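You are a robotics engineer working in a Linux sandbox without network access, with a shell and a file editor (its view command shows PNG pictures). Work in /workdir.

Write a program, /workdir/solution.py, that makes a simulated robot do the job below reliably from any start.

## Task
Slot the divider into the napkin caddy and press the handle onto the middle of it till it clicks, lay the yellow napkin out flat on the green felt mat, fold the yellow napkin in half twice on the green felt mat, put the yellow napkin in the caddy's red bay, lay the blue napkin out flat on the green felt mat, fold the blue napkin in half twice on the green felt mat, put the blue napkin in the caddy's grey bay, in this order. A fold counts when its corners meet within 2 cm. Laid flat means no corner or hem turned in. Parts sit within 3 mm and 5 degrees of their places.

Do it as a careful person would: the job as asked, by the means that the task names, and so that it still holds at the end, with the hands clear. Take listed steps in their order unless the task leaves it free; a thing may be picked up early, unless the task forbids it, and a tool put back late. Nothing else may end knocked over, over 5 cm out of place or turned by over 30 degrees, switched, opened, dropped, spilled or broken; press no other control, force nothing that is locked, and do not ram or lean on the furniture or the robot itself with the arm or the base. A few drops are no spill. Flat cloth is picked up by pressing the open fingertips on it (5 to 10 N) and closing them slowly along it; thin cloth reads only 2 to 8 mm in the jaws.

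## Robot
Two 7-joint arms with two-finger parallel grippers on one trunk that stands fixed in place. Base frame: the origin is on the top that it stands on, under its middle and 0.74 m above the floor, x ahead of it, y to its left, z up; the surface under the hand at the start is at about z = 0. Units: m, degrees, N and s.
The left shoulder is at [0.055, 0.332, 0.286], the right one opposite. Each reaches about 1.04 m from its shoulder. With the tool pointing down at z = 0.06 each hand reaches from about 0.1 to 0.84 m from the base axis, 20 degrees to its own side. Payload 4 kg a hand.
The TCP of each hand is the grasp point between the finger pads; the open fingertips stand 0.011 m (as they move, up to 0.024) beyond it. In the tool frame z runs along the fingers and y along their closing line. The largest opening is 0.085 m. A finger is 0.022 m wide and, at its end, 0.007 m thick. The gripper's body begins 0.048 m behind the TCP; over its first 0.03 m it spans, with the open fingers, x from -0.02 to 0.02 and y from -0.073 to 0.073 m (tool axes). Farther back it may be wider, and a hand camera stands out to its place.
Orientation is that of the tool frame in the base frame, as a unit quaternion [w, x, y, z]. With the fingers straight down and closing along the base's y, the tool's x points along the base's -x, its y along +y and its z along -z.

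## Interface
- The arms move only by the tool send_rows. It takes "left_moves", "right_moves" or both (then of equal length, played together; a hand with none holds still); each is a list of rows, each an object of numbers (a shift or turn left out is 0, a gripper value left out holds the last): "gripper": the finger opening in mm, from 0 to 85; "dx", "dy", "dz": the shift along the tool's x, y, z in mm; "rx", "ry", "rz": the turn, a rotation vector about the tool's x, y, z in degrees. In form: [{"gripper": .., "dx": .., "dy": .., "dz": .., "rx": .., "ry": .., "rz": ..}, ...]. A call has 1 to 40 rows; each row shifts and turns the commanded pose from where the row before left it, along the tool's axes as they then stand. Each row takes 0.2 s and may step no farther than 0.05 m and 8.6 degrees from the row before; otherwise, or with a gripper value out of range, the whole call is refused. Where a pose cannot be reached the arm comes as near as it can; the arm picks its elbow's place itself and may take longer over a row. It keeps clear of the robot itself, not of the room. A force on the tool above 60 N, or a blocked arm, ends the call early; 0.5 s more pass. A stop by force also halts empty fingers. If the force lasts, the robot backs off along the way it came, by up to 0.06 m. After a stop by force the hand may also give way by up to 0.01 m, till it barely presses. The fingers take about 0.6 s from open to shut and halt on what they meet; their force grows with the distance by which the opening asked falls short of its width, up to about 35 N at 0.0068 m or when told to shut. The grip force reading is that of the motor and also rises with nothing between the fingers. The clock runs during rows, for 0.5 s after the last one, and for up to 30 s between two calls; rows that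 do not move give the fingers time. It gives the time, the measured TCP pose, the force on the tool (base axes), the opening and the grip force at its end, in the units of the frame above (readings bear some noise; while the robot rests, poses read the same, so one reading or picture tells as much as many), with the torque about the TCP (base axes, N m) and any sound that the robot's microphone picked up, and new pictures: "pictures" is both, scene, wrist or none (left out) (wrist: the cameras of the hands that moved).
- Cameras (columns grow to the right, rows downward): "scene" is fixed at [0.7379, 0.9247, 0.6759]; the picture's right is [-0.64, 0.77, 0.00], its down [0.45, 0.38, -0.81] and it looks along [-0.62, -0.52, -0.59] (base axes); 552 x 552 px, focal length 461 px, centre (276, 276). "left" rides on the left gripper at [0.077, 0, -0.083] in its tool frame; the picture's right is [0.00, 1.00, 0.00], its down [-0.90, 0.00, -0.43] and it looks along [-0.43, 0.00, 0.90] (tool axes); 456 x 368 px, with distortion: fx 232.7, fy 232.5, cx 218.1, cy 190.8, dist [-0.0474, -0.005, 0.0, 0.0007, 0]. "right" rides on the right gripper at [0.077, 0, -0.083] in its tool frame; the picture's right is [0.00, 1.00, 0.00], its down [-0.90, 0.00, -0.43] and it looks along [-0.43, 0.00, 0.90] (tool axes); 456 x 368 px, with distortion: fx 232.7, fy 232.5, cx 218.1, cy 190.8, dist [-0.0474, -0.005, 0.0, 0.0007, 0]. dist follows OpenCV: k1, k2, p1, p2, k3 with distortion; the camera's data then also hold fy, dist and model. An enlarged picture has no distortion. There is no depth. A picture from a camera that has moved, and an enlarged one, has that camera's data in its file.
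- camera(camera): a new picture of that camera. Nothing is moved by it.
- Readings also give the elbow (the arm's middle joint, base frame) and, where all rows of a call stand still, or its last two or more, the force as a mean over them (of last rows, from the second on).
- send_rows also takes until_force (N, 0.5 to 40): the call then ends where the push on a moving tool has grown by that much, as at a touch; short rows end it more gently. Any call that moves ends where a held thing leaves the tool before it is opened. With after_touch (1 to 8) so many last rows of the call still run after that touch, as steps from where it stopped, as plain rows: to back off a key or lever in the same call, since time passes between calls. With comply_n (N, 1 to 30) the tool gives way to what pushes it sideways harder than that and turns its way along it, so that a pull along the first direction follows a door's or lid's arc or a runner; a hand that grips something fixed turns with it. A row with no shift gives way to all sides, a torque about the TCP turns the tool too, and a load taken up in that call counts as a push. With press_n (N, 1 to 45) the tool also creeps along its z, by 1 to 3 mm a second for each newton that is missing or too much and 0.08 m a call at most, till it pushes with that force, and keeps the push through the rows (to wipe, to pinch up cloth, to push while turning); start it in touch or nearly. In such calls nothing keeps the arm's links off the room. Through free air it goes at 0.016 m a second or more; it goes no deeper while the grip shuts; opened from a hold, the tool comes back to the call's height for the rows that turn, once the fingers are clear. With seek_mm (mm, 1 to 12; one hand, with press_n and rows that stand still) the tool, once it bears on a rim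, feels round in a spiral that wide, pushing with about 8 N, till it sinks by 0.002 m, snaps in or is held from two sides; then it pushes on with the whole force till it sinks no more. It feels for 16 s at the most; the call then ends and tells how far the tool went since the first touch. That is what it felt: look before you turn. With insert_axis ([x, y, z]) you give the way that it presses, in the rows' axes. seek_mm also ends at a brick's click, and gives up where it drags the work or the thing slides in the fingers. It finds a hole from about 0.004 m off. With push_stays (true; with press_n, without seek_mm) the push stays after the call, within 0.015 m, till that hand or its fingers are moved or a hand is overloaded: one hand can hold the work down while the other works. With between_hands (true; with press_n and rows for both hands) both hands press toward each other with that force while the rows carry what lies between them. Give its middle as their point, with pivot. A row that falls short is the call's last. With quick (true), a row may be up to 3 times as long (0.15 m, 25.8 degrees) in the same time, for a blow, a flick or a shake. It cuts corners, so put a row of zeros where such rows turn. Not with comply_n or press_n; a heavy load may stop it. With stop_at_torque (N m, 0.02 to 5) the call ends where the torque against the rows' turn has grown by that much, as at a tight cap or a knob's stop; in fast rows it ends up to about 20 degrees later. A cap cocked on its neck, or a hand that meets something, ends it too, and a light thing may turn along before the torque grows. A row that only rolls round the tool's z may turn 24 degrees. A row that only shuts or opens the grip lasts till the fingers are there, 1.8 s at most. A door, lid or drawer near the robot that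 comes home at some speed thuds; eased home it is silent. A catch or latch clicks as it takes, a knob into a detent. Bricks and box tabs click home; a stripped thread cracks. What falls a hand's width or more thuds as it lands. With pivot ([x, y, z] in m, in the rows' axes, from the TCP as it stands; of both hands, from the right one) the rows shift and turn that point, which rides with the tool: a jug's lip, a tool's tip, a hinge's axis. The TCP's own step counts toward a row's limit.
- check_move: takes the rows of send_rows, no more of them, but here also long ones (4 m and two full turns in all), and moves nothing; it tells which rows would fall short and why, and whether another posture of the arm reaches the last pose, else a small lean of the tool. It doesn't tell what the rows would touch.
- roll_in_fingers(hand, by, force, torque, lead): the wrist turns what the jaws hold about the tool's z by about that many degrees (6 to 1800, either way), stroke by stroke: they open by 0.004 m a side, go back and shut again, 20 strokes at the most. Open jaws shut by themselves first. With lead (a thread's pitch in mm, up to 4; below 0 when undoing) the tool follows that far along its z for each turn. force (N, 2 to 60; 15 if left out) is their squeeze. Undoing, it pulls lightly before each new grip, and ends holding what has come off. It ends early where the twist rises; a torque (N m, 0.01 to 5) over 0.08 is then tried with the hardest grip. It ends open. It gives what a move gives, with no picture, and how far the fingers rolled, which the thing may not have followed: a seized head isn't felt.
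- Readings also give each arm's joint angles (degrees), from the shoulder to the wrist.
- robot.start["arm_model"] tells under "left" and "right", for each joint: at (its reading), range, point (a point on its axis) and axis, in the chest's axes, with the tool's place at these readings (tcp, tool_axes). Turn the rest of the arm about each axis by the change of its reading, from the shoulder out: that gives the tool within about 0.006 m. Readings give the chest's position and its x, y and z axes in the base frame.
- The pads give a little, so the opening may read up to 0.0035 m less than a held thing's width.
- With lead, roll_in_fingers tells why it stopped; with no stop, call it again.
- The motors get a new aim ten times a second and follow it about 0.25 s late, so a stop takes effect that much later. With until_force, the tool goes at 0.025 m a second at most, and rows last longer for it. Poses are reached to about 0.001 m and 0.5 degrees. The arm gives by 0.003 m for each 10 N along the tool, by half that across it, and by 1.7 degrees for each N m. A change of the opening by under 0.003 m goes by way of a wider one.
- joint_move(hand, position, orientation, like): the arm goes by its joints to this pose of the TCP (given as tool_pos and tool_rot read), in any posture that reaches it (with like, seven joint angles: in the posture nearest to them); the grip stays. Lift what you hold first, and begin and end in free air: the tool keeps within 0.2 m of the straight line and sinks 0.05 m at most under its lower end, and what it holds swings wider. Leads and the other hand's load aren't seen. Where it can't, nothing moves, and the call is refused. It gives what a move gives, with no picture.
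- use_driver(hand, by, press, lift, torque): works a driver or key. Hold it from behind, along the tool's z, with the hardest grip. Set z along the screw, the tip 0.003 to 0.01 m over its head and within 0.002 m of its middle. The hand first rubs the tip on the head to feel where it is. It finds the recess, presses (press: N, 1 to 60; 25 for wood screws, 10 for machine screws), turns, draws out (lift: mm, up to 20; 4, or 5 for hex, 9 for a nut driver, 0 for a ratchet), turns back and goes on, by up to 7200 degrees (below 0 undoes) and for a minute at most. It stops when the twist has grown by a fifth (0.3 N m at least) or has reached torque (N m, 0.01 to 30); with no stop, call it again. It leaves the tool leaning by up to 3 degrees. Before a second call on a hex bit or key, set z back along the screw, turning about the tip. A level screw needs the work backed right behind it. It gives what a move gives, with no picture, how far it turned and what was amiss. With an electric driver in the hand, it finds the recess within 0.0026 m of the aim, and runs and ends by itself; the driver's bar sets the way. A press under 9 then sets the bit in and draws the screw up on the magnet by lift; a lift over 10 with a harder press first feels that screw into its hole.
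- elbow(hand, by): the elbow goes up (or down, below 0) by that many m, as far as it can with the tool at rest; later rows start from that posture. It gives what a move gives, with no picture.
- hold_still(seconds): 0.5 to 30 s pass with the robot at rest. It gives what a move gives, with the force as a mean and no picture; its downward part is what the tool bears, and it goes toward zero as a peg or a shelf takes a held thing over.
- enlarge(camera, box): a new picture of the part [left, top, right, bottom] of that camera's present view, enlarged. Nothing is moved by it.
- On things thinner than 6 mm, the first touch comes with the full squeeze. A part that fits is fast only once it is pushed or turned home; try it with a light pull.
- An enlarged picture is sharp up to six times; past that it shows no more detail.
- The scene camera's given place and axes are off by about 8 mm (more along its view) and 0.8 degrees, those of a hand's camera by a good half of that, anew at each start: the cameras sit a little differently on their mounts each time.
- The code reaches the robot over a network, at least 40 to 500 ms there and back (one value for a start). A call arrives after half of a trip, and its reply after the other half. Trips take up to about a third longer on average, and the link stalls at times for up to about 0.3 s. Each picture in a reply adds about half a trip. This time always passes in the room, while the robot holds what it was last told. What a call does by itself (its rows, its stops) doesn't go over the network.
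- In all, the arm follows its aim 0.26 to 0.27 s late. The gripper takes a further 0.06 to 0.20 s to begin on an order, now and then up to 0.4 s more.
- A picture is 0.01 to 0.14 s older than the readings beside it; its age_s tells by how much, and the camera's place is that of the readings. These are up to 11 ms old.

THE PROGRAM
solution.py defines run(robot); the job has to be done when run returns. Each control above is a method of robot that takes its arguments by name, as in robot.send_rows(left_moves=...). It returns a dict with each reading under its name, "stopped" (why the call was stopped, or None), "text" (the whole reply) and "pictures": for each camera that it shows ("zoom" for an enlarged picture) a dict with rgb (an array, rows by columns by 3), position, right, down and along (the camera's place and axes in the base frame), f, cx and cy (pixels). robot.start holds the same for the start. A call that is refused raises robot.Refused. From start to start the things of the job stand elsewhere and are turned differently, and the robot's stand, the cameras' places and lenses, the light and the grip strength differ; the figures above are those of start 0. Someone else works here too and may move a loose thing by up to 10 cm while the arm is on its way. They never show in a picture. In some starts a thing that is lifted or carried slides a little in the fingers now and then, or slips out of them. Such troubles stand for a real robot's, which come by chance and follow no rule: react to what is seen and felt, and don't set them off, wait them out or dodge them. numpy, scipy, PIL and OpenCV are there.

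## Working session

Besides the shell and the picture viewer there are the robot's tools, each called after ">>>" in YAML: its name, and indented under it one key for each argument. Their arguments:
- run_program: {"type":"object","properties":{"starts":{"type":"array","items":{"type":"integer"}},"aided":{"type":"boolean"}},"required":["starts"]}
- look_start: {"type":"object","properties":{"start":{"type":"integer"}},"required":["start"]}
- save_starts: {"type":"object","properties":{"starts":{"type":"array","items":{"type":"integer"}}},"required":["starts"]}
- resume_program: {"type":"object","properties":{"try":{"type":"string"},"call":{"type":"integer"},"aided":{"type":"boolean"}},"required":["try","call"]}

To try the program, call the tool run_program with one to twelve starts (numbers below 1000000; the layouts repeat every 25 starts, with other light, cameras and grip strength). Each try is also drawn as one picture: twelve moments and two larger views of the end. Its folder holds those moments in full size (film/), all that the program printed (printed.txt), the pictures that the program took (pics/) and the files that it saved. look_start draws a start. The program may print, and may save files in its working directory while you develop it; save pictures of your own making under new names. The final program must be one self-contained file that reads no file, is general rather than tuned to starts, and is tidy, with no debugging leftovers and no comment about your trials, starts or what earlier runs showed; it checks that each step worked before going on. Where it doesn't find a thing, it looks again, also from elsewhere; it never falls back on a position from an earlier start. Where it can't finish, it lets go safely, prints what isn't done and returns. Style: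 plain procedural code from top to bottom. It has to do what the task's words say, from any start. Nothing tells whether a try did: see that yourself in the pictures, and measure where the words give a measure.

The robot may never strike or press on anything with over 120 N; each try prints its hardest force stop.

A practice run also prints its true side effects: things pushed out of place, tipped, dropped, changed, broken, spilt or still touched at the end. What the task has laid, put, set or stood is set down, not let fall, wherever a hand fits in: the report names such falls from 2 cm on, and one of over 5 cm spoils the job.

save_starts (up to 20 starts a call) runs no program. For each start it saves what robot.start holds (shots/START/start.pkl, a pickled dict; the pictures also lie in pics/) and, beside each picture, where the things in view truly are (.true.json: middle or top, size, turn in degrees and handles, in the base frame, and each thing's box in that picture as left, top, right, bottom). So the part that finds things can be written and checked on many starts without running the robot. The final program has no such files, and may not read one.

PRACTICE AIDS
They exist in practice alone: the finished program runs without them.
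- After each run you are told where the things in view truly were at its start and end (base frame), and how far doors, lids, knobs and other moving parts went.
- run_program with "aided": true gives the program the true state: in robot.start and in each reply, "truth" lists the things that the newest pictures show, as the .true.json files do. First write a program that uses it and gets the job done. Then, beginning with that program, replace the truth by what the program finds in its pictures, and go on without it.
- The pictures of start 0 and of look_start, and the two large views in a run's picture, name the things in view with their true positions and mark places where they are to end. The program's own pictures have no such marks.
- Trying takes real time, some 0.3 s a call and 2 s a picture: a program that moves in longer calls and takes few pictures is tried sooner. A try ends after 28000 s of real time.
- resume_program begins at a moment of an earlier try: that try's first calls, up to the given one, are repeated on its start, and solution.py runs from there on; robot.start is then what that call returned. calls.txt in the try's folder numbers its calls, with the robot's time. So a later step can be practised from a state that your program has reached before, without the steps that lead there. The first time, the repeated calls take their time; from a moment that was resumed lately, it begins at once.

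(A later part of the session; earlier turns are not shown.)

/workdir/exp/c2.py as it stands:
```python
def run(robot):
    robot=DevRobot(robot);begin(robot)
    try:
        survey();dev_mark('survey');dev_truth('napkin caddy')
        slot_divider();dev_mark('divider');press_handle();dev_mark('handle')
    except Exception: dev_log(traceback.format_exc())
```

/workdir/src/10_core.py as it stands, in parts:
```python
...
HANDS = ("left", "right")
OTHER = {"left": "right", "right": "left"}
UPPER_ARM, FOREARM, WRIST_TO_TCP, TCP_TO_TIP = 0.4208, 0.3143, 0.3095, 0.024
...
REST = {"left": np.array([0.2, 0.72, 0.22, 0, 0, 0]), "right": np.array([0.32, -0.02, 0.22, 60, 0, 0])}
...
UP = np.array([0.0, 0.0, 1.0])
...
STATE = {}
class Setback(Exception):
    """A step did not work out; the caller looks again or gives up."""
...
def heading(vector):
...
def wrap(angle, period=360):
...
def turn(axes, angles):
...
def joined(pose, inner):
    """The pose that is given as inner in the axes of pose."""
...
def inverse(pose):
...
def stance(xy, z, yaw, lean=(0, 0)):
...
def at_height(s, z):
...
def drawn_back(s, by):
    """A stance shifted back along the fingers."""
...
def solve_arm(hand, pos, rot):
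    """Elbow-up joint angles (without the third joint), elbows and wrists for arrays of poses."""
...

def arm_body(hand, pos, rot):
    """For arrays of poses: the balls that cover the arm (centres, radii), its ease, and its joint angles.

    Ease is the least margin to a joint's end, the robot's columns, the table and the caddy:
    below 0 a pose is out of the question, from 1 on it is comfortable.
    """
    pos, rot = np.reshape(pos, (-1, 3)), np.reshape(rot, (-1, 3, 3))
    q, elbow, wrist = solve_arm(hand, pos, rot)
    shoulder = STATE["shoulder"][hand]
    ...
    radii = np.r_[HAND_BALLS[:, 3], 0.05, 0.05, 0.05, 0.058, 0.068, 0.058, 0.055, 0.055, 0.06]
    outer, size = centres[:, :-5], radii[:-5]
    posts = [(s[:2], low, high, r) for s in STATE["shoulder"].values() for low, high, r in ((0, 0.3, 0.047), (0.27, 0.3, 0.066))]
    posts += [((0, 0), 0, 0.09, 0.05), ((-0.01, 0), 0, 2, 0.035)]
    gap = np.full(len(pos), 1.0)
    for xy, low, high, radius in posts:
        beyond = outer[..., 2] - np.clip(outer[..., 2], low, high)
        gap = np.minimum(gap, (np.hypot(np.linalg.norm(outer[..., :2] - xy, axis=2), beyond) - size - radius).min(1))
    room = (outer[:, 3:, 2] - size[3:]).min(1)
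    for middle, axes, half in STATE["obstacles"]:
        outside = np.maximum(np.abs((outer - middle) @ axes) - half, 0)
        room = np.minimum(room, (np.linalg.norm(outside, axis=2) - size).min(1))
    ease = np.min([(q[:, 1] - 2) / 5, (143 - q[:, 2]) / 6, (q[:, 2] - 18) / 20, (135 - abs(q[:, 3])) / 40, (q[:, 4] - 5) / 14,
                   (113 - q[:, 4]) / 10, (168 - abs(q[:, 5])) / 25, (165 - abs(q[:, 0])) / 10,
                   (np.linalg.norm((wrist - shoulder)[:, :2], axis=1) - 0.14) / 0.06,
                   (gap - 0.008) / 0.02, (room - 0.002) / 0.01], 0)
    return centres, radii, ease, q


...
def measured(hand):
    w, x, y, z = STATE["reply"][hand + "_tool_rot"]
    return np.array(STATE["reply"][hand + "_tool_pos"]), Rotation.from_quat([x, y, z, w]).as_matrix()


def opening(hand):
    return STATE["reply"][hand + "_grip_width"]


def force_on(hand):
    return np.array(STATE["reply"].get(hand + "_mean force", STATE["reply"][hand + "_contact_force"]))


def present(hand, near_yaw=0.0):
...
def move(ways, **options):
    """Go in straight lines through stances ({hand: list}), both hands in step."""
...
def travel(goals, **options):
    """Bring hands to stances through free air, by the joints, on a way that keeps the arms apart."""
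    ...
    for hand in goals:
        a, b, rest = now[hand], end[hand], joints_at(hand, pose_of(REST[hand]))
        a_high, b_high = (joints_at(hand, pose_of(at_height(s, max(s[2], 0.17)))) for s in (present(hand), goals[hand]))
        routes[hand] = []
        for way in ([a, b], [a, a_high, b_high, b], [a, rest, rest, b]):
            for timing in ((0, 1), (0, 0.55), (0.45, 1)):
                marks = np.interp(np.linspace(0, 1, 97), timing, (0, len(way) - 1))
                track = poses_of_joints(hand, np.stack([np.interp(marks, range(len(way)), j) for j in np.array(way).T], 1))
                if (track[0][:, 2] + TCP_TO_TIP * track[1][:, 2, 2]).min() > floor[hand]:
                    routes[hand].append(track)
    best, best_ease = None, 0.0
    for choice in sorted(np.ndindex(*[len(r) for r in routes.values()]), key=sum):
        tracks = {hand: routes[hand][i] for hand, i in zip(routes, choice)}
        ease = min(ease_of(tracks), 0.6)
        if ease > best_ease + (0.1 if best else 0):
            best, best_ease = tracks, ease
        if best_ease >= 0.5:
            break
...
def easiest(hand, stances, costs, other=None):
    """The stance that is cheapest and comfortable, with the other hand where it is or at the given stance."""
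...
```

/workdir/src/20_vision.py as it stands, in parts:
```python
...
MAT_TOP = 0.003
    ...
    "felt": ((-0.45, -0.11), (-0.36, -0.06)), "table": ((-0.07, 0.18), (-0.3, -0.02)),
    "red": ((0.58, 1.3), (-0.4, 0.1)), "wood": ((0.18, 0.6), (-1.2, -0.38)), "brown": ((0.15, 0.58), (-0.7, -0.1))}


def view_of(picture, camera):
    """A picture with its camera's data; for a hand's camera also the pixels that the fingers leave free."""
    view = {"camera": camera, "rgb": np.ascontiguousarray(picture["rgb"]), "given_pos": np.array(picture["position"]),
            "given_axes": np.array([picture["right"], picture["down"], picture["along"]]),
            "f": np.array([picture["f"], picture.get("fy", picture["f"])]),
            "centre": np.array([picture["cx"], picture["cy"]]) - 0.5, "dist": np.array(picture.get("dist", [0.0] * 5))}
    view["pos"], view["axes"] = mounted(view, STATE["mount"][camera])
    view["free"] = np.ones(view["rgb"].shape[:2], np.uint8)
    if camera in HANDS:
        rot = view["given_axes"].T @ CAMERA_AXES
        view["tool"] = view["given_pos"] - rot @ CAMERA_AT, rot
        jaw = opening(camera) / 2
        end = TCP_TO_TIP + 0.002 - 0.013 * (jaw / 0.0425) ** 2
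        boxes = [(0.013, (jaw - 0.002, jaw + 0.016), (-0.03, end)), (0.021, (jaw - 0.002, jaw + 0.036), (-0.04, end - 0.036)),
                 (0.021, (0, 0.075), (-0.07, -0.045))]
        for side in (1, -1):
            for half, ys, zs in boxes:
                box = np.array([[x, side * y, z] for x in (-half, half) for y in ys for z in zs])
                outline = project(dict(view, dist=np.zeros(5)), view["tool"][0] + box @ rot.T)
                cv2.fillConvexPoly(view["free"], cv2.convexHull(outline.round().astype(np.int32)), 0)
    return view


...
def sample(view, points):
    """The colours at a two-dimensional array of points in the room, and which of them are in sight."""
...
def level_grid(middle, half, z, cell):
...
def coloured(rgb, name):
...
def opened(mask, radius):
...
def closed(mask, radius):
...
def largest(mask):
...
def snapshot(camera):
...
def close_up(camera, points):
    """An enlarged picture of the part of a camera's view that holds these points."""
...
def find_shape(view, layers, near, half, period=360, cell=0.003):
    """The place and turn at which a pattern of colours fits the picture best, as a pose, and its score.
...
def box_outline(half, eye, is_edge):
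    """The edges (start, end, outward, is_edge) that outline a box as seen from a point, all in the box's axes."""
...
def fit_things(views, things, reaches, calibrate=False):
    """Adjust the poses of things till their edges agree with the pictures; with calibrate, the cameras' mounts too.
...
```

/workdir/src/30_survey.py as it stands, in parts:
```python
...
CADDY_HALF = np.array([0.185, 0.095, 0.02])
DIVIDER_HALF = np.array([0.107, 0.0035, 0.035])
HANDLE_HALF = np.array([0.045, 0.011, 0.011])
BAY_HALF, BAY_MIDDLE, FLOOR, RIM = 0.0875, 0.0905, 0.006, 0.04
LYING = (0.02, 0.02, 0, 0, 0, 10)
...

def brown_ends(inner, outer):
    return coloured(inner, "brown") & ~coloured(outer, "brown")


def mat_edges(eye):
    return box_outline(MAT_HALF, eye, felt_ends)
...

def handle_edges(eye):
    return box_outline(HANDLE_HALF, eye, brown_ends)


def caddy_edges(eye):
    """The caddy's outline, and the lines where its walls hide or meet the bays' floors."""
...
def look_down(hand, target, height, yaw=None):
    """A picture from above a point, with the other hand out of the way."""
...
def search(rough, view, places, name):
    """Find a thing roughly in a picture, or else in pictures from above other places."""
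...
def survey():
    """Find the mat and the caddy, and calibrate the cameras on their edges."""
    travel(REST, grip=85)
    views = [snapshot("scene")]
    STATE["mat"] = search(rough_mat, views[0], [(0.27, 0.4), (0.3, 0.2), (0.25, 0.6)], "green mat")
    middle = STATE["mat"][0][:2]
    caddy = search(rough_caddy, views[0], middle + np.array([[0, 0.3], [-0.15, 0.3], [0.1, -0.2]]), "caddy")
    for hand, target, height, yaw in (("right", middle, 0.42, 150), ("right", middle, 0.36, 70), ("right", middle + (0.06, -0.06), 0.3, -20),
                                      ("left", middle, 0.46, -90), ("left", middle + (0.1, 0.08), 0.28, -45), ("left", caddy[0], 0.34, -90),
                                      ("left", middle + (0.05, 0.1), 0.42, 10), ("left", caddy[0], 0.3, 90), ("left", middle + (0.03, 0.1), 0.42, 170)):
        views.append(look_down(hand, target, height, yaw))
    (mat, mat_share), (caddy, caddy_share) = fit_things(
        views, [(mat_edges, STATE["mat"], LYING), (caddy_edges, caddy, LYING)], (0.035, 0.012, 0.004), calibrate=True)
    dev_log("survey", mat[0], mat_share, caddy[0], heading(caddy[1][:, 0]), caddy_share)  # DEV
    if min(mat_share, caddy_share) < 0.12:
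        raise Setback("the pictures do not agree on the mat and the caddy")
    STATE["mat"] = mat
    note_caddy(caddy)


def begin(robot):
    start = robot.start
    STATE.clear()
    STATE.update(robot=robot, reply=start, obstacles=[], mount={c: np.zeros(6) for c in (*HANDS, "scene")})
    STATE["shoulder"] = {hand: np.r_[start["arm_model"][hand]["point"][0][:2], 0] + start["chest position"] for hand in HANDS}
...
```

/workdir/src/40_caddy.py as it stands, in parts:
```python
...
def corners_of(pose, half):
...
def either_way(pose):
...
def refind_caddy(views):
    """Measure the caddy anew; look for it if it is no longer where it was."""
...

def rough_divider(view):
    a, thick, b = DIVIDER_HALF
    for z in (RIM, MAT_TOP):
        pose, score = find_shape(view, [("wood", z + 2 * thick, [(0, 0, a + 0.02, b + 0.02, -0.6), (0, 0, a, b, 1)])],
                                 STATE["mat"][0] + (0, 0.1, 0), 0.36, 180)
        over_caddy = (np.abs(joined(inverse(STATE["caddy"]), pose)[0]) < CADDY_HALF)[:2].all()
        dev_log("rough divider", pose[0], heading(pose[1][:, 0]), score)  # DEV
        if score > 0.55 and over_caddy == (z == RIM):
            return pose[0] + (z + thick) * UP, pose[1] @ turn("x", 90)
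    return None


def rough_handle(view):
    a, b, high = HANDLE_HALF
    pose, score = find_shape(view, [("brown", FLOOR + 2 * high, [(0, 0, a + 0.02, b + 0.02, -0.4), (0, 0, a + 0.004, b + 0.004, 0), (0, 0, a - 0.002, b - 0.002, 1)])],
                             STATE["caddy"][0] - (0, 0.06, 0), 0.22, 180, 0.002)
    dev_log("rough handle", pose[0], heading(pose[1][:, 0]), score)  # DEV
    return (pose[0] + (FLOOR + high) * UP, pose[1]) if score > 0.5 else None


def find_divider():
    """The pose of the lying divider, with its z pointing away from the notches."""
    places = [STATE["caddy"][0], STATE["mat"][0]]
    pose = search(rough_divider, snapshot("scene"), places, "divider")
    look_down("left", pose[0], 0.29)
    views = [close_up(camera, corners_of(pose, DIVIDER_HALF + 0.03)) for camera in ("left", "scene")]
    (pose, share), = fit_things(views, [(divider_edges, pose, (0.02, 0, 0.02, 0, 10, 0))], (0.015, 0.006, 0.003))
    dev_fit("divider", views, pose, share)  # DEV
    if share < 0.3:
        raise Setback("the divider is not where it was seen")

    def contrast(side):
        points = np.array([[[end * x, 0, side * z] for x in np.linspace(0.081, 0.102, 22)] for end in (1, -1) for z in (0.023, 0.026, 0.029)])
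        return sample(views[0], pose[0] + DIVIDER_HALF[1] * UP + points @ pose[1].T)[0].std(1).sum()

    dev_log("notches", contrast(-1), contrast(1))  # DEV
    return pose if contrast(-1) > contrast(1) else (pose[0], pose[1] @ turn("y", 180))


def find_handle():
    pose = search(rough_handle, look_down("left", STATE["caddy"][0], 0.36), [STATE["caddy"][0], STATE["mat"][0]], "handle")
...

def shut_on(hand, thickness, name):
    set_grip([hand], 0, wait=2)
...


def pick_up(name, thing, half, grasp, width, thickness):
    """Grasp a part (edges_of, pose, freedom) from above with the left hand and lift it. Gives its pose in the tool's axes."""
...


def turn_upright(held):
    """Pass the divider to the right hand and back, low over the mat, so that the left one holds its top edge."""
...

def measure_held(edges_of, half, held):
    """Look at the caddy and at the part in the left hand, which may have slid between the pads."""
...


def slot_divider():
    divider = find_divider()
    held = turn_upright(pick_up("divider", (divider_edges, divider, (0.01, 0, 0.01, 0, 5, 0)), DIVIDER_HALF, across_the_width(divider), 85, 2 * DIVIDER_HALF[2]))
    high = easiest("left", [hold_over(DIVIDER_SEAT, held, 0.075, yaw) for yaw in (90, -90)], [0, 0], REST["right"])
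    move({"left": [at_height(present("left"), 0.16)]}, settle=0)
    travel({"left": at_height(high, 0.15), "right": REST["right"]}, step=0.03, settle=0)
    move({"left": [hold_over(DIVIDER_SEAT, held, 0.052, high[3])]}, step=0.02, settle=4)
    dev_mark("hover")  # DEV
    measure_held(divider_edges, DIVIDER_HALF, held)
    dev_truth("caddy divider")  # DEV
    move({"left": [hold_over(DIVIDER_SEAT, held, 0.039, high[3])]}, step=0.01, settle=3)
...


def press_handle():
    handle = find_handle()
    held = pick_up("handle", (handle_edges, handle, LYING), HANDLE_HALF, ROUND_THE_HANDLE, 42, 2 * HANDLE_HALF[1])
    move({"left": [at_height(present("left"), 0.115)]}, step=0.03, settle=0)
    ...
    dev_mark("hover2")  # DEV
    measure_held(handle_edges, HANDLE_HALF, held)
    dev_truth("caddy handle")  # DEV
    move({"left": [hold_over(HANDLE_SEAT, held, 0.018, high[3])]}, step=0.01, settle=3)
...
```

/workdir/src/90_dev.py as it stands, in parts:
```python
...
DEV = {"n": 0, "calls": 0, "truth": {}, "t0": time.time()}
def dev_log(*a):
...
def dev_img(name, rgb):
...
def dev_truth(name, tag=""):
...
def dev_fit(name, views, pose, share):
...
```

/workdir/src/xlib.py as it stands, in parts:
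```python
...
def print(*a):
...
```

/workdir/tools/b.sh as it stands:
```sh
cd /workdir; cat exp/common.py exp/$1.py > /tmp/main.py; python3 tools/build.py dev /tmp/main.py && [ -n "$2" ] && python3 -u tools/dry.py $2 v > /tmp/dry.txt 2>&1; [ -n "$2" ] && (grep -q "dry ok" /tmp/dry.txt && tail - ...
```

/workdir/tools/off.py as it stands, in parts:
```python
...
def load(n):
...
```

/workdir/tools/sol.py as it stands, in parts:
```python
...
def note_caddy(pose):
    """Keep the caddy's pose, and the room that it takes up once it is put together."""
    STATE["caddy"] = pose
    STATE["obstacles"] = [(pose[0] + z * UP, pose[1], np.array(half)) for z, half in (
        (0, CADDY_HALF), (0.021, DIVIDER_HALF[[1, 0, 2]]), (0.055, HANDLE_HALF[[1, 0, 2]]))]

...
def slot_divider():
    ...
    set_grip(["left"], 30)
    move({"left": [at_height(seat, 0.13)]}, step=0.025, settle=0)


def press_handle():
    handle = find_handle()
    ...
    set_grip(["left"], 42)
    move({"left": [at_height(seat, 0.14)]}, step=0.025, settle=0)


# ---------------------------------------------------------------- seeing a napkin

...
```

View /workdir/view/a.png

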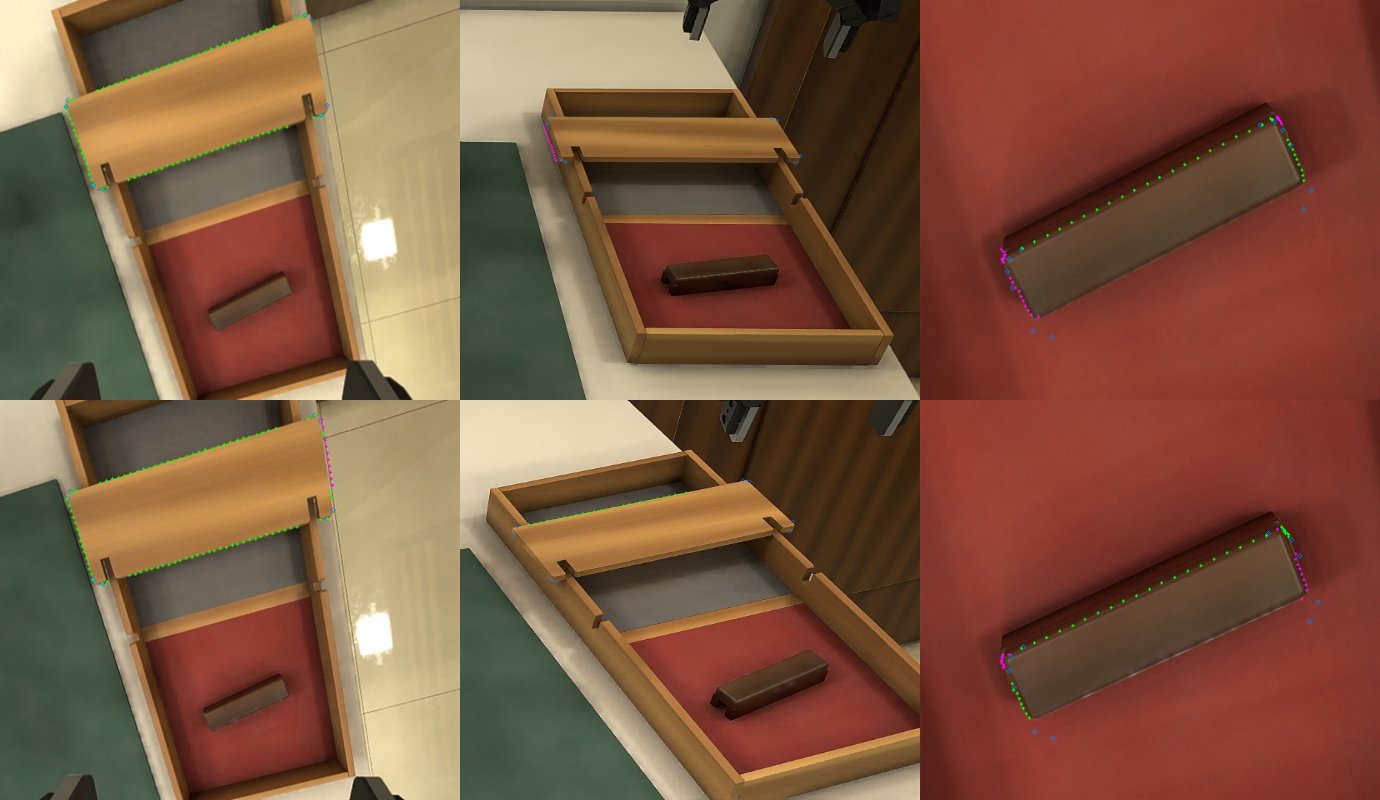

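```bash
cd /workdir && python3 - <<'E'
import re
s=open('src/20_vision.py').read()
s=s.replace('"rgb": np.ascontiguousarray(picture["rgb"]),','"rgb": balanced(picture["rgb"], camera),')
s=s.replace('def view_of(','''def balanced(rgb, camera):
    return np.clip(np.round(rgb * STATE["gain"][camera]), 0, 255).astype(np.uint8)


def view_of(''',1)
s=s.replace('"wood": ((0.18, 0.6), (-1.2, -0.38)), "brown": ((0.15, 0.58), (-0.7, -0.1))}','"wood": ((0.18, 0.6), (-1.2, -0.38)), "brown": ((0.15, 0.53), (-0.42, -0.1))}\nFELT = np.array([46.0, 59.0, 47.5])')
open('src/20_vision.py','w').write(s)
s=open('src/30_survey.py').read()
s=s.replace('''def brown_ends(inner, outer):
    return coloured(inner, "brown") & ~coloured(outer, "brown")


''','').replace('''def handle_edges(eye):
    return box_outline(HANDLE_HALF, eye, brown_ends)


''','')
s=s.replace('''    STATE["mat"] = mat
''','''    STATE["mat"] = mat
    for camera in STATE["gain"]:
        samples = [sample(view, level_grid(mat[0], 0.16, MAT_TOP, 0.005)) for view in views if view["camera"] == camera]
        STATE["gain"][camera] = FELT / np.concatenate([rgb[seen & coloured(rgb, "felt")] for rgb, seen in samples] + [[FELT]]).mean(0)
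    dev_log(STATE["gain"])  # DEV
''')
s=s.replace('''    STATE.update(robot=robot, reply=start, obstacles=[], mount={c: np.zeros(6) for c in (*HANDS, "scene")})''','''    STATE.update(robot=robot, reply=start, obstacles=[], mount=dict.fromkeys(CAMERAS, np.zeros(6)), gain=dict.fromkeys(CAMERAS, 1.0))''')
open('src/30_survey.py','w').write(s)
s=open('src/10_core.py').read()
s=s.replace('OTHER = {','CAMERAS = ("left", "right", "scene")\nOTHER = {')
open('src/10_core.py','w').write(s)

s=open('src/40_caddy.py').read()
a=s.index('def rough_divider');b=s.index('def shut_on')
s=s[:a]+'''def rough_divider(view):
    a, thick, b = DIVIDER_HALF
    for z, near in ((RIM, STATE["caddy"][0]), (MAT_TOP, STATE["mat"][0])):
        pose, score = find_shape(view, [("wood", z + 2 * thick, [(0, 0, a + 0.025, b + 0.025, -0.7), (0, 0, a, b, 1)])], near, 0.2, 180)
        over_caddy = (np.abs(joined(inverse(STATE["caddy"]), pose)[0]) < CADDY_HALF)[:2].all()
        dev_log("rough divider", pose[0], heading(pose[1][:, 0]), score)  # DEV
        if score > 0.55 and over_caddy == (z == RIM):
            return pose[0] + (z + thick) * UP, pose[1] @ turn("x", 90)
    return None


def exact_divider(view, guess):
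    (pose, share), = fit_things([view], [(divider_edges, guess, (0.02, 0, 0.02, 0, 10, 0))], (0.008, 0.004, 0.002))
    dev_fit("divider", [view], pose, share)  # DEV
    return pose if share > 0.3 else None


def rough_handle(view):
    a, b, high = HANDLE_HALF
    pattern = [(0, 0, a + 0.02, b + 0.02, -0.4), (0, 0, a + 0.004, b + 0.004, 0), (0, 0, a - 0.002, b - 0.002, 1)]
    pose, score = find_shape(view, [("brown", FLOOR + 2 * high, pattern)], STATE["caddy"][0] - (0, 0.06, 0), 0.22, 180, 0.002)
    dev_log("rough handle", pose[0], heading(pose[1][:, 0]), score)  # DEV
    return (pose[0] + (FLOOR + high) * UP, pose[1]) if score > 0.5 else None


def exact_handle(view, guess):
    """The handle's pose from its top face, seen from above."""
    grid = level_grid((0, 0), 0.075, HANDLE_HALF[2] - 0.001, 0.0003)[180:-180]
    rgb, seen = sample(view, guess[0] + grid @ guess[1].T)
    face = largest(opened(closed(coloured(cv2.GaussianBlur(rgb, (0, 0), 1.5), "brown") & seen, 2), 16))
    dev_img("handle", np.where(face[..., None], rgb + 40, rgb))  # DEV
    if face.sum() < 1000:
        return None
    middle, size, angle = cv2.minAreaRect((grid[face][:, :2] * 1000).astype(np.float32))
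    points = grid[face][:, :2]
    slope = np.polyfit(*points.T, 1)[0]
    dev_log("exact handle", middle, size, points.mean(0), joined(guess, (np.r_[points.mean(0), 0], np.eye(3)))[0], heading(guess[1][:, 0]) + np.degrees(slope))  # DEV
    if abs(max(size) / 1000 - 2 * HANDLE_HALF[0]) > 0.005 or abs(min(size) / 1000 - 2 * HANDLE_HALF[1]) > 0.005:
        return None
    return joined(guess, (np.r_[points.mean(0), 0], turn("z", np.degrees(slope))))


def find_part(name, rough, exact, half, height):
    """Find a lying part and measure it from straight above. Gives its pose and that picture."""
    middle = STATE["caddy"][0]
    pose = search(rough, look_down("left", middle, 0.36, -90), [middle, STATE["mat"][0]], name)
    look_down("left", pose[0], height, heading(pose[1][:, 0] * -np.sign(pose[1][1, 0])))
    view = close_up("left", corners_of(pose, half + 0.03))
    pose = exact(view, pose)
    if pose is None:
        raise Setback(f"the {name} is not where it was seen")
    return pose, view


def find_divider():
    """The pose of the lying divider, with its z pointing away from the notches."""
    pose, view = find_part("divider", rough_divider, exact_divider, DIVIDER_HALF, 0.29)

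    def contrast(side):
        points = np.array([[[end * x, 0, side * z] for x in np.linspace(0.081, 0.102, 22)] for end in (1, -1) for z in (0.023, 0.026, 0.029)])
        return sample(view, pose[0] + DIVIDER_HALF[1] * UP + points @ pose[1].T)[0].std(1).sum()

    dev_log("notches", contrast(-1), contrast(1))  # DEV
    return pose if contrast(-1) > contrast(1) else (pose[0], pose[1] @ turn("y", 180))


'''+s[b:]
a=s.index('def pick_up');b=s.index('def turn_upright')
s=s[:a]+'''def pick_up(name, pose, exact, grasp, width, thickness):
    """Grasp a part from above with the left hand and lift it. Gives its pose in the tool's axes."""
    options = either_way(joined(pose, grasp))
    above = easiest("left", [at_height(s, 0.115) for s in options], [0, 0])
    low = min(options, key=lambda s: abs(wrap(s[3] - above[3])))
    travel({"left": above}, grip=width, settle=0)
    move({"left": [drawn_back(low, 0.04)]}, step=0.025, settle=3)
    seen = exact(snapshot("left"), pose)
    if seen is None or np.linalg.norm(seen[0] - pose[0]) > 0.004 or seen[1][:, 0] @ pose[1][:, 0] < 0.998:
        raise Setback(f"the {name} has been moved")
    if move({"left": [low]}, step=0.005, until_force=10):
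        raise Setback(f"the fingers met something beside the {name}")
    shut_on("left", thickness, name)
    held = joined(inverse(measured("left")), pose)
    move({"left": [drawn_back(low, 0.02)]}, step=0.01, settle=0)
    return held[0] * [1, 0, 1], held[1].round()


'''+s[b:]
a=s.index('def measure_held');b=s.index('def slot_divider')
s=s[:a]+'''def measure_divider(held, yaw):
    """Hold the divider over the felt and see how it sits between the pads."""
    shown = stance(STATE["mat"][0][:2] + (0.13, 0.03), 0.052, yaw)
    travel({"left": at_height(shown, 0.1), "right": REST["right"]}, step=0.03, settle=0)
    move({"left": [shown]}, step=0.02, settle=4)
    pose = joined(measured("left"), held)
    views = [close_up("scene", corners_of(pose, DIVIDER_HALF + 0.03))]
    (pose, share), = fit_things(views, [(divider_edges, pose, (0.005, 0, 0.005, 0, 3, 0))], (0.02, 0.006, 0.002))
    dev_fit("held", views, pose, share); dev_log("expected", joined(measured("left"), held)[0]); dev_truth("caddy divider")  # DEV
    return joined(inverse(measured("left")), pose)


'''+s[b:]
s=s.replace('pick_up("divider", (divider_edges, divider, (0.01, 0, 0.01, 0, 5, 0)), DIVIDER_HALF, across','pick_up("divider", divider, exact_divider, across')
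s=s.replace('''    move({"left": [at_height(present("left"), 0.16)]}, settle=0)
    travel({"left": at_height(high, 0.15), "right": REST["right"]}, step=0.03, settle=0)
''','''    measure_divider(held, high[3])
    move({"left": [at_height(present("left", high[3]), high[2]), high]}, step=0.03, settle=0)
''')
s=s.replace('''    measure_held(divider_edges, DIVIDER_HALF, held)
''','''    refind_caddy([close_up("scene", corners_of(STATE["caddy"], CADDY_HALF + 0.03)), snapshot("left")])
''')
s=s.replace('''    handle = find_handle()
    held = pick_up("handle", (handle_edges, handle, LYING), HANDLE_HALF,''','''    handle, _ = find_part("handle", rough_handle, exact_handle, HANDLE_HALF, 0.25)
    held = pick_up("handle", handle, exact_handle,''')
s=s.replace('''    measure_held(handle_edges, HANDLE_HALF, held)
''','''    exact_handle(snapshot("left"), joined(measured("left"), held))
''')
open('src/40_caddy.py','w').write(s)
E
bash tools/b.sh c2; cat > tools/log.sh <<'E'
cd /workdir; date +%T; P=$(ls -d runs/* | tail -n 1 | cut -c1-8); for R in $P*; do [ -n "$2" ] && [[ ! $R =~ start($2)$ ]] && continue; echo "== $R"; sed 's/yellow napkin //;s/blue napkin //;s/np.float64//g;s/array//g;s/  */ /g' $R/log.txt | grep -v RESUMED | grep -E "${1:-.}" | cut -c1-${3:-170}; done
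E
```

```text
(no output)
```

>>> run_program:
  starts: [0,9]
  aided: true

```text
start 0: the program ran to its end; ended at 66 s after 29 calls; force stops 0; side effects: none; picture: runs/030_start0/film.png
truly, at the start (base frame, m): napkin caddy middle [0.174, 0.669, 0.02], turned -87.0 degrees; caddy divider middle [0.259, 0.673, 0.044], turned -87.0 degrees; caddy handle middle [0.084, 0.664, 0.017], turned -77.0 degrees; yellow napkin middle [0.369, 0.111, 0.013], its own corners [[0.335, 0.021, 0.001], [0.419, 0.082, 0.001], [0.322, 0.215, 0.004], [0.301, 0.093, 0.001]], 34% lying open; green felt mat top [0.25, 0.375, 0.003], turned 90.0 degrees; caddy's red bay top [0.084, 0.664, 0.006], turned -87.0 degrees; blue napkin middle [0.113, 0.09, 0.017], its own corners [[0.11, 0.062, 0.001], [0.029, 0.131, 0.016], [0.061, 0.197, 0.007], [0.239, 0.081, 0.001]], 37% lying open; caddy's grey bay top [0.265, 0.674, 0.006], turned -87.0 degrees; teal sock middle [0.27, -0.11, 0.004], its own corners (two of the hem, then the upper outer ends) [[0.413, -0.142, 0.005], [0.276, -0.044, 0.005], [0.119, -0.122, 0.006], [0.147, -0.172, 0.007]], the middle of its top edge [0.299, -0.114, 0.001], 100% lying open; teal sock middle [0.27, -0.215, 0.004], its own corners (two of the hem, then the upper outer ends) [[0.413, -0.247, 0.005], [0.276, -0.149, 0.005], [0.119, -0.227, 0.006], [0.147, -0.277, 0.007]], the middle of its top edge [0.299, -0.219, 0.001], 100% lying open
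truly, at the end (base frame, m): napkin caddy middle [0.174, 0.669, 0.02], turned -87.0 degrees; caddy divider middle [0.259, 0.673, 0.044], turned -87.0 degrees; caddy handle middle [0.084, 0.664, 0.017], turned -77.0 degrees; yellow napkin middle [0.369, 0.111, 0.013], its own corners [[0.335, 0.021, 0.001], [0.419, 0.082, 0.001], [0.322, 0.215, 0.004], [0.301, 0.093, 0.001]], 34% lying open; green felt mat top [0.25, 0.375, 0.003], turned 90.0 degrees; caddy's red bay top [0.084, 0.664, 0.006], turned -87.0 degrees; blue napkin middle [0.113, 0.09, 0.017], its own corners [[0.11, 0.062, 0.001], [0.029, 0.131, 0.016], [0.061, 0.197, 0.007], [0.239, 0.081, 0.001]], 37% lying open; caddy's grey bay top [0.265, 0.674, 0.006], turned -87.0 degrees; teal sock middle [0.27, -0.11, 0.004], its own corners (two of the hem, then the upper outer ends) [[0.413, -0.142, 0.005], [0.276, -0.044, 0.005], [0.119, -0.122, 0.006], [0.147, -0.172, 0.007]], the middle of its top edge [0.299, -0.114, 0.001], 100% lying open; teal sock middle [0.27, -0.215, 0.004], its own corners (two of the hem, then the upper outer ends) [[0.413, -0.247, 0.005], [0.276, -0.149, 0.005], [0.119, -0.227, 0.006], [0.147, -0.277, 0.007]], the middle of its top edge [0.299, -0.219, 0.001], 100% lying open

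start 9: the program ran to its end; ended at 71 s after 29 calls; force stops 0; side effects: none; picture: runs/030_start9/film.png
truly, at the start (base frame, m): napkin caddy middle [0.144, 0.731, 0.02], turned 91.0 degrees; caddy divider middle [0.059, 0.729, 0.044], turned 91.0 degrees; caddy handle middle [0.234, 0.733, 0.017], turned 101.0 degrees; yellow napkin middle [0.332, 0.2, 0.017], its own corners [[0.347, 0.098, 0.001], [0.402, 0.176, 0.001], [0.246, 0.298, 0.006], [0.27, 0.15, 0.001]], 28% lying open; green felt mat top [0.2, 0.425, 0.003], turned 90.0 degrees; caddy's red bay top [0.235, 0.733, 0.006], turned 91.0 degrees; blue napkin middle [0.082, 0.12, 0.016], its own corners [[0.096, 0.099, 0.004], [-0.004, 0.131, 0.008], [0.003, 0.216, 0.001], [0.193, 0.161, 0.001]], 37% lying open; caddy's grey bay top [0.054, 0.729, 0.006], turned 91.0 degrees; teal sock middle [0.22, -0.06, 0.004], its own corners (two of the hem, then the upper outer ends) [[0.363, -0.092, 0.005], [0.226, 0.006, 0.005], [0.069, -0.072, 0.006], [0.097, -0.122, 0.007]], the middle of its top edge [0.249, -0.064, 0.001], 100% lying open; teal sock middle [0.22, -0.165, 0.004], its own corners (two of the hem, then the upper outer ends) [[0.363, -0.197, 0.005], [0.226, -0.099, 0.005], [0.069, -0.177, 0.006], [0.097, -0.227, 0.007]], the middle of its top edge [0.249, -0.169, 0.001], 100% lying open
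truly, at the end (base frame, m): napkin caddy middle [0.144, 0.731, 0.02], turned 91.0 degrees; caddy divider middle [0.059, 0.729, 0.044], turned 91.0 degrees; caddy handle middle [0.234, 0.733, 0.017], turned 101.0 degrees; yellow napkin middle [0.332, 0.2, 0.017], its own corners [[0.347, 0.098, 0.001], [0.402, 0.176, 0.001], [0.246, 0.298, 0.006], [0.27, 0.15, 0.001]], 28% lying open; green felt mat top [0.2, 0.425, 0.003], turned 90.0 degrees; caddy's red bay top [0.235, 0.733, 0.006], turned 91.0 degrees; blue napkin middle [0.082, 0.12, 0.016], its own corners [[0.096, 0.099, 0.004], [-0.004, 0.131, 0.008], [0.003, 0.216, 0.001], [0.193, 0.161, 0.001]], 37% lying open; caddy's grey bay top [0.054, 0.729, 0.006], turned 91.0 degrees; teal sock middle [0.22, -0.06, 0.004], its own corners (two of the hem, then the upper outer ends) [[0.363, -0.092, 0.005], [0.226, 0.006, 0.005], [0.069, -0.072, 0.006], [0.097, -0.122, 0.007]], the middle of its top edge [0.249, -0.064, 0.001], 100% lying open; teal sock middle [0.22, -0.165, 0.004], its own corners (two of the hem, then the upper outer ends) [[0.363, -0.197, 0.005], [0.226, -0.099, 0.005], [0.069, -0.177, 0.006], [0.097, -0.227, 0.007]], the middle of its top edge [0.249, -0.169, 0.001], 100% lying open
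```

```bash
cd /workdir && bash tools/log.sh
```

```text
16:15:43
== runs/030_start0
[2 6s] rough caddy [0.176 0.666 0. ] -177.0 0.8323
[20 46s] survey [0.2509 0.376 0.0015] 0.5138 [0.1738 0.6685 0.02 ] -177.0675 0.4545
[20 46s] {'left': ([1.0469, 1.0635, 1.1252]), 'right': ([0.8392, 0.8419, 0.8778]), 'scene': ([1.0983, 1.0999, 1.1673])}
[20 46s] MARK survey real 49
[20 46s] TRUTH napkin caddy [0.174, 0.669, 0.02] -87.0 0
[23 59s] rough divider [0.2588 0.6725 0. ] 93.0 0.9112
[26 62s] fit divider [0.2586 0.673 0.0435] 92.92 tilt 0.0 0.82
[26 62s] notches 492.2242 25.0353
[29 66s] fit divider [0.2589 0.6732 0.0435] 92.87 tilt 0.0 0.59
[29 66s] Traceback (most recent call last):
 File "solution.py", line 1262, in run
 slot_divider();dev_mark('divider');press_handle();dev_mark('handle')
 ~~~~~~~~~~~~^^
 File "solution.py", line 928, in slot_divider
 held = turn_upright(pick_up("divider", divider, exact_divider, across_the_width(divider), 85, 2 * DIVIDER_HALF[2]))
 ~~~~~~~^^^^^^^^^^^^^^^^^^^^^^^^^^^^^^^^^^^^^^^^^^^^^^^^^^^^^^^^^^^^^^^^^^^^^^^^^^^^^^^^^^^^^^^
 File "solution.py", line 860, in pick_up
 if move({"left": [low]}, step=0.005, until_force=10):
 ~~~~^^^^^^^^^^^^^^^^^^^^^^^^^^^^^^^^^^^^^^^^^^^^^
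 File "solution.py", line 260, in move
 raise Setback("no clear way for the arms")
<run_path>.Setback: no clear way for the arms
== runs/030_start9
[2 6s] rough caddy [0.139 0.732 0. ] 0.0 0.5619
[20 45s] survey [0.2006 0.4267 0.0015] 0.5325 [0.1434 0.7312 0.02 ] 1.0886 0.4621
[20 45s] {'left': ([0.8966, 0.9109, 0.9309]), 'right': ([1.1864, 1.1656, 1.1571]), 'scene': ([1.3364, 1.3428, 1.4106])}
[20 45s] MARK survey real 44
[20 45s] TRUTH napkin caddy [0.144, 0.731, 0.02] 91.0 0
[23 59s] rough divider [0.0604 0.7322 0. ] 90.0 0.8976
[26 62s] fit divider [0.0585 0.7299 0.0435] 91.11 tilt -0.0 0.55
[26 62s] notches 65.3108 368.6287
[29 71s] fit divider [0.059 0.73 0.0435] -88.98 tilt 0.0 0.47
[29 71s] Traceback (most recent call last):
 File "solution.py", line 1262, in run
 slot_divider();dev_mark('divider');press_handle();dev_mark('handle')
 ~~~~~~~~~~~~^^
 File "solution.py", line 928, in slot_divider
 held = turn_upright(pick_up("divider", divider, exact_divider, across_the_width(divider), 85, 2 * DIVIDER_HALF[2]))
 ~~~~~~~^^^^^^^^^^^^^^^^^^^^^^^^^^^^^^^^^^^^^^^^^^^^^^^^^^^^^^^^^^^^^^^^^^^^^^^^^^^^^^^^^^^^^^^
 File "solution.py", line 860, in pick_up
 if move({"left": [low]}, step=0.005, until_force=10):
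 ~~~~^^^^^^^^^^^^^^^^^^^^^^^^^^^^^^^^^^^^^^^^^^^^^
 File "solution.py", line 260, in move
 raise Setback("no clear way for the arms")
<run_path>.Setback: no clear way for the arms
```

```bash
cd /workdir && python3 - <<'E'
s=open('src/10_core.py').read()
s=s.replace('''    room = (outer[:, 3:, 2] - size[3:]).min(1)
    for middle, axes, half in STATE["obstacles"]:
        outside = np.maximum(np.abs((outer - middle) @ axes) - half, 0)
        room = np.minimum(room, (np.linalg.norm(outside, axis=2) - size).min(1))
''','''    room = (np.minimum(outer[..., 2], clearance(outer)) - size)[:, 3:].min(1)
''')
s=s.replace('''def arm_body(''','''def clearance(points):
    """How far points are from the caddy and what stands in it."""
    return np.min([np.ones(points.shape[:-1])] + [np.linalg.norm(np.maximum(np.abs((points - middle) @ axes) - half, 0), axis=-1)
                                                  for middle, axes, half in STATE["obstacles"]], 0)


def arm_body(''',1)
s=s.replace('''                if (track[0][:, 2] + TCP_TO_TIP * track[1][:, 2, 2]).min() > floor[hand]:
''','''                tips = track[0] + TCP_TO_TIP * track[1][:, :, 2]
                if tips[:, 2].min() > floor[hand] and clearance(tips).min() > min(0.025, *(0.7 * clearance(tips[[0, -1]]))):
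''')
open('src/10_core.py','w').write(s)
s=open('src/30_survey.py').read()
s=s.replace('''and the room that it takes up once it is put together."""''','''and the room that it and the parts fitted so far take up."""''')
s=s.replace('''(0.055, HANDLE_HALF[[1, 0, 2]]))]''','''(0.055, HANDLE_HALF[[1, 0, 2]]))][:1 + STATE["fitted"]]''')
s=s.replace('obstacles=[], mount','obstacles=[], fitted=0, mount')
open('src/30_survey.py','w').write(s)
s=open('src/40_caddy.py').read()
s=s.replace('''at_height(seat, 0.13)]}, step=0.025, settle=0)
''','''at_height(seat, 0.13)]}, step=0.025, settle=0)
    STATE["fitted"] = 1
    note_caddy(STATE["caddy"])
''').replace('''at_height(seat, 0.14)]}, step=0.025, settle=0)
''','''at_height(seat, 0.14)]}, step=0.025, settle=0)
    STATE["fitted"] = 2
    note_caddy(STATE["caddy"])
''')
open('src/40_caddy.py','w').write(s)
E
cat >> src/90_dev.py <<'E'
def dev_error():
    e = sys.exc_info()
    dev_log("ERROR", repr(e[1]), " > ".join("%s:%d" % (f.name, f.lineno) for f in traceback.extract_tb(e[2])[-5:]))
E
sed -i 's/dev_log(traceback.format_exc())/dev_error()/' exp/c2.py
cat > tools/mock.py <<'E'
from off import *
import sol
class Mock:
    Refused=KeyError
    def __init__(s):
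        s.r=dict(STATE['reply']);s.pose={h:STATE['aim'][h] for h in HANDS};STATE['robot']=s;STATE['reply']=s.send_rows(left_moves=[{}])
    def send_rows(s,**k):
        r=dict(s.r);r['stopped']=None
        for h in HANDS:
            p,m=s.pose[h];assert len(k.get(h+'_moves',[]))<=40
            for row in k.get(h+'_moves',[]):
                d=np.array([row.get(a,0) for a in ('dx','dy','dz')])/1e3;w=np.array([row.get(a,0) for a in ('rx','ry','rz')])
                assert k.get('quick') or (np.linalg.norm(d)<=0.05 and np.linalg.norm(w)<=8.6),row
                p=p+m@d;m=m@Rotation.from_rotvec(w,degrees=True).as_matrix()
                if 'gripper' in row: assert 0<=row['gripper']<=85;r[h+'_grip_width']=max(row['gripper']/1e3,0.0025)
            s.pose[h]=p,m;r[h+'_tool_pos']=list(p);r[h+'_tool_rot']=list(np.roll(Rotation.from_matrix(m).as_quat(),1))
            r[h+'_contact_force']=r[h+'_mean force']=np.array([0,0,k.get('press_n',0)]);r[h+'_elbow']=solve_arm(h,p[None],m[None])[1][0]
        r['t']+=0.5+0.2*max(len(k.get(h+'_moves',[])) for h in HANDS);s.r=r;return r
def mock(n):
    T=load(n);Mock()
    sol.snapshot=sol.close_up=sol.dev_snap=sol.dev_mark=sol.dev_tips=lambda *a,**k:None
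    return T
def err():
    e=sys.exc_info();return repr(e[1])+' '+">".join("%s:%d"%(f.name,f.lineno) for f in traceback.extract_tb(e[2])[-4:])
E
python3 tools/build.py lib; cat > tools/mock_caddy.py <<'E'
import sys;sys.path.insert(0,'/workdir/tools')
from mock import *
for n in range(25):
    T=mock(n)
    P=lambda n,k=np.eye(3):(np.array(T[n]['centre']),turn('z',T[n]['yaw'])@k)
    sol.find_divider=lambda:P('caddy divider',turn('x',-90));sol.find_part=lambda *a:(P('caddy handle'),None)
    sol.exact_divider=sol.exact_handle=lambda v,p:p;sol.shut_on=sol.refind_caddy=sol.dev_fit=lambda *a:None
    sol.fit_things=lambda v,th,*a,**k:[(t[1],1) for t in th]
    t=time.time()
    try: slot_divider();press_handle();print(n,'ok',round(STATE['reply']['t']),round(time.time()-t,1),end=' | ')
    except Exception: print(n,err())
E
python3 tools/mock_caddy.py
```

```text
0 ok 80 0.3 | 1 ok 81 0.3 | 2 ok 82 0.3 | 3 ok 83 0.3 | 4 ok 83 0.3 | 5 ok 83 0.3 | 6 ok 82 0.3 | 7 ok 82 0.3 | 8 ok 82 0.3 | 9 ok 83 0.3 | 10 ok 83 0.3 | 11 ok 83 0.3 | 12 ok 81 0.3 | 13 ok 83 0.3 | 14 ok 82 0.3 | 15 ok 82 0.3 | 16 ok 83 0.3 | 17 ok 82 0.3 | 18 ok 83 0.3 | 19 ok 83 0.3 | 20 ok 82 0.3 | 21 ok 83 0.3 | 22 ok 83 0.3 | 23 ok 83 0.3 | 24 ok 83 0.3 | 
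```

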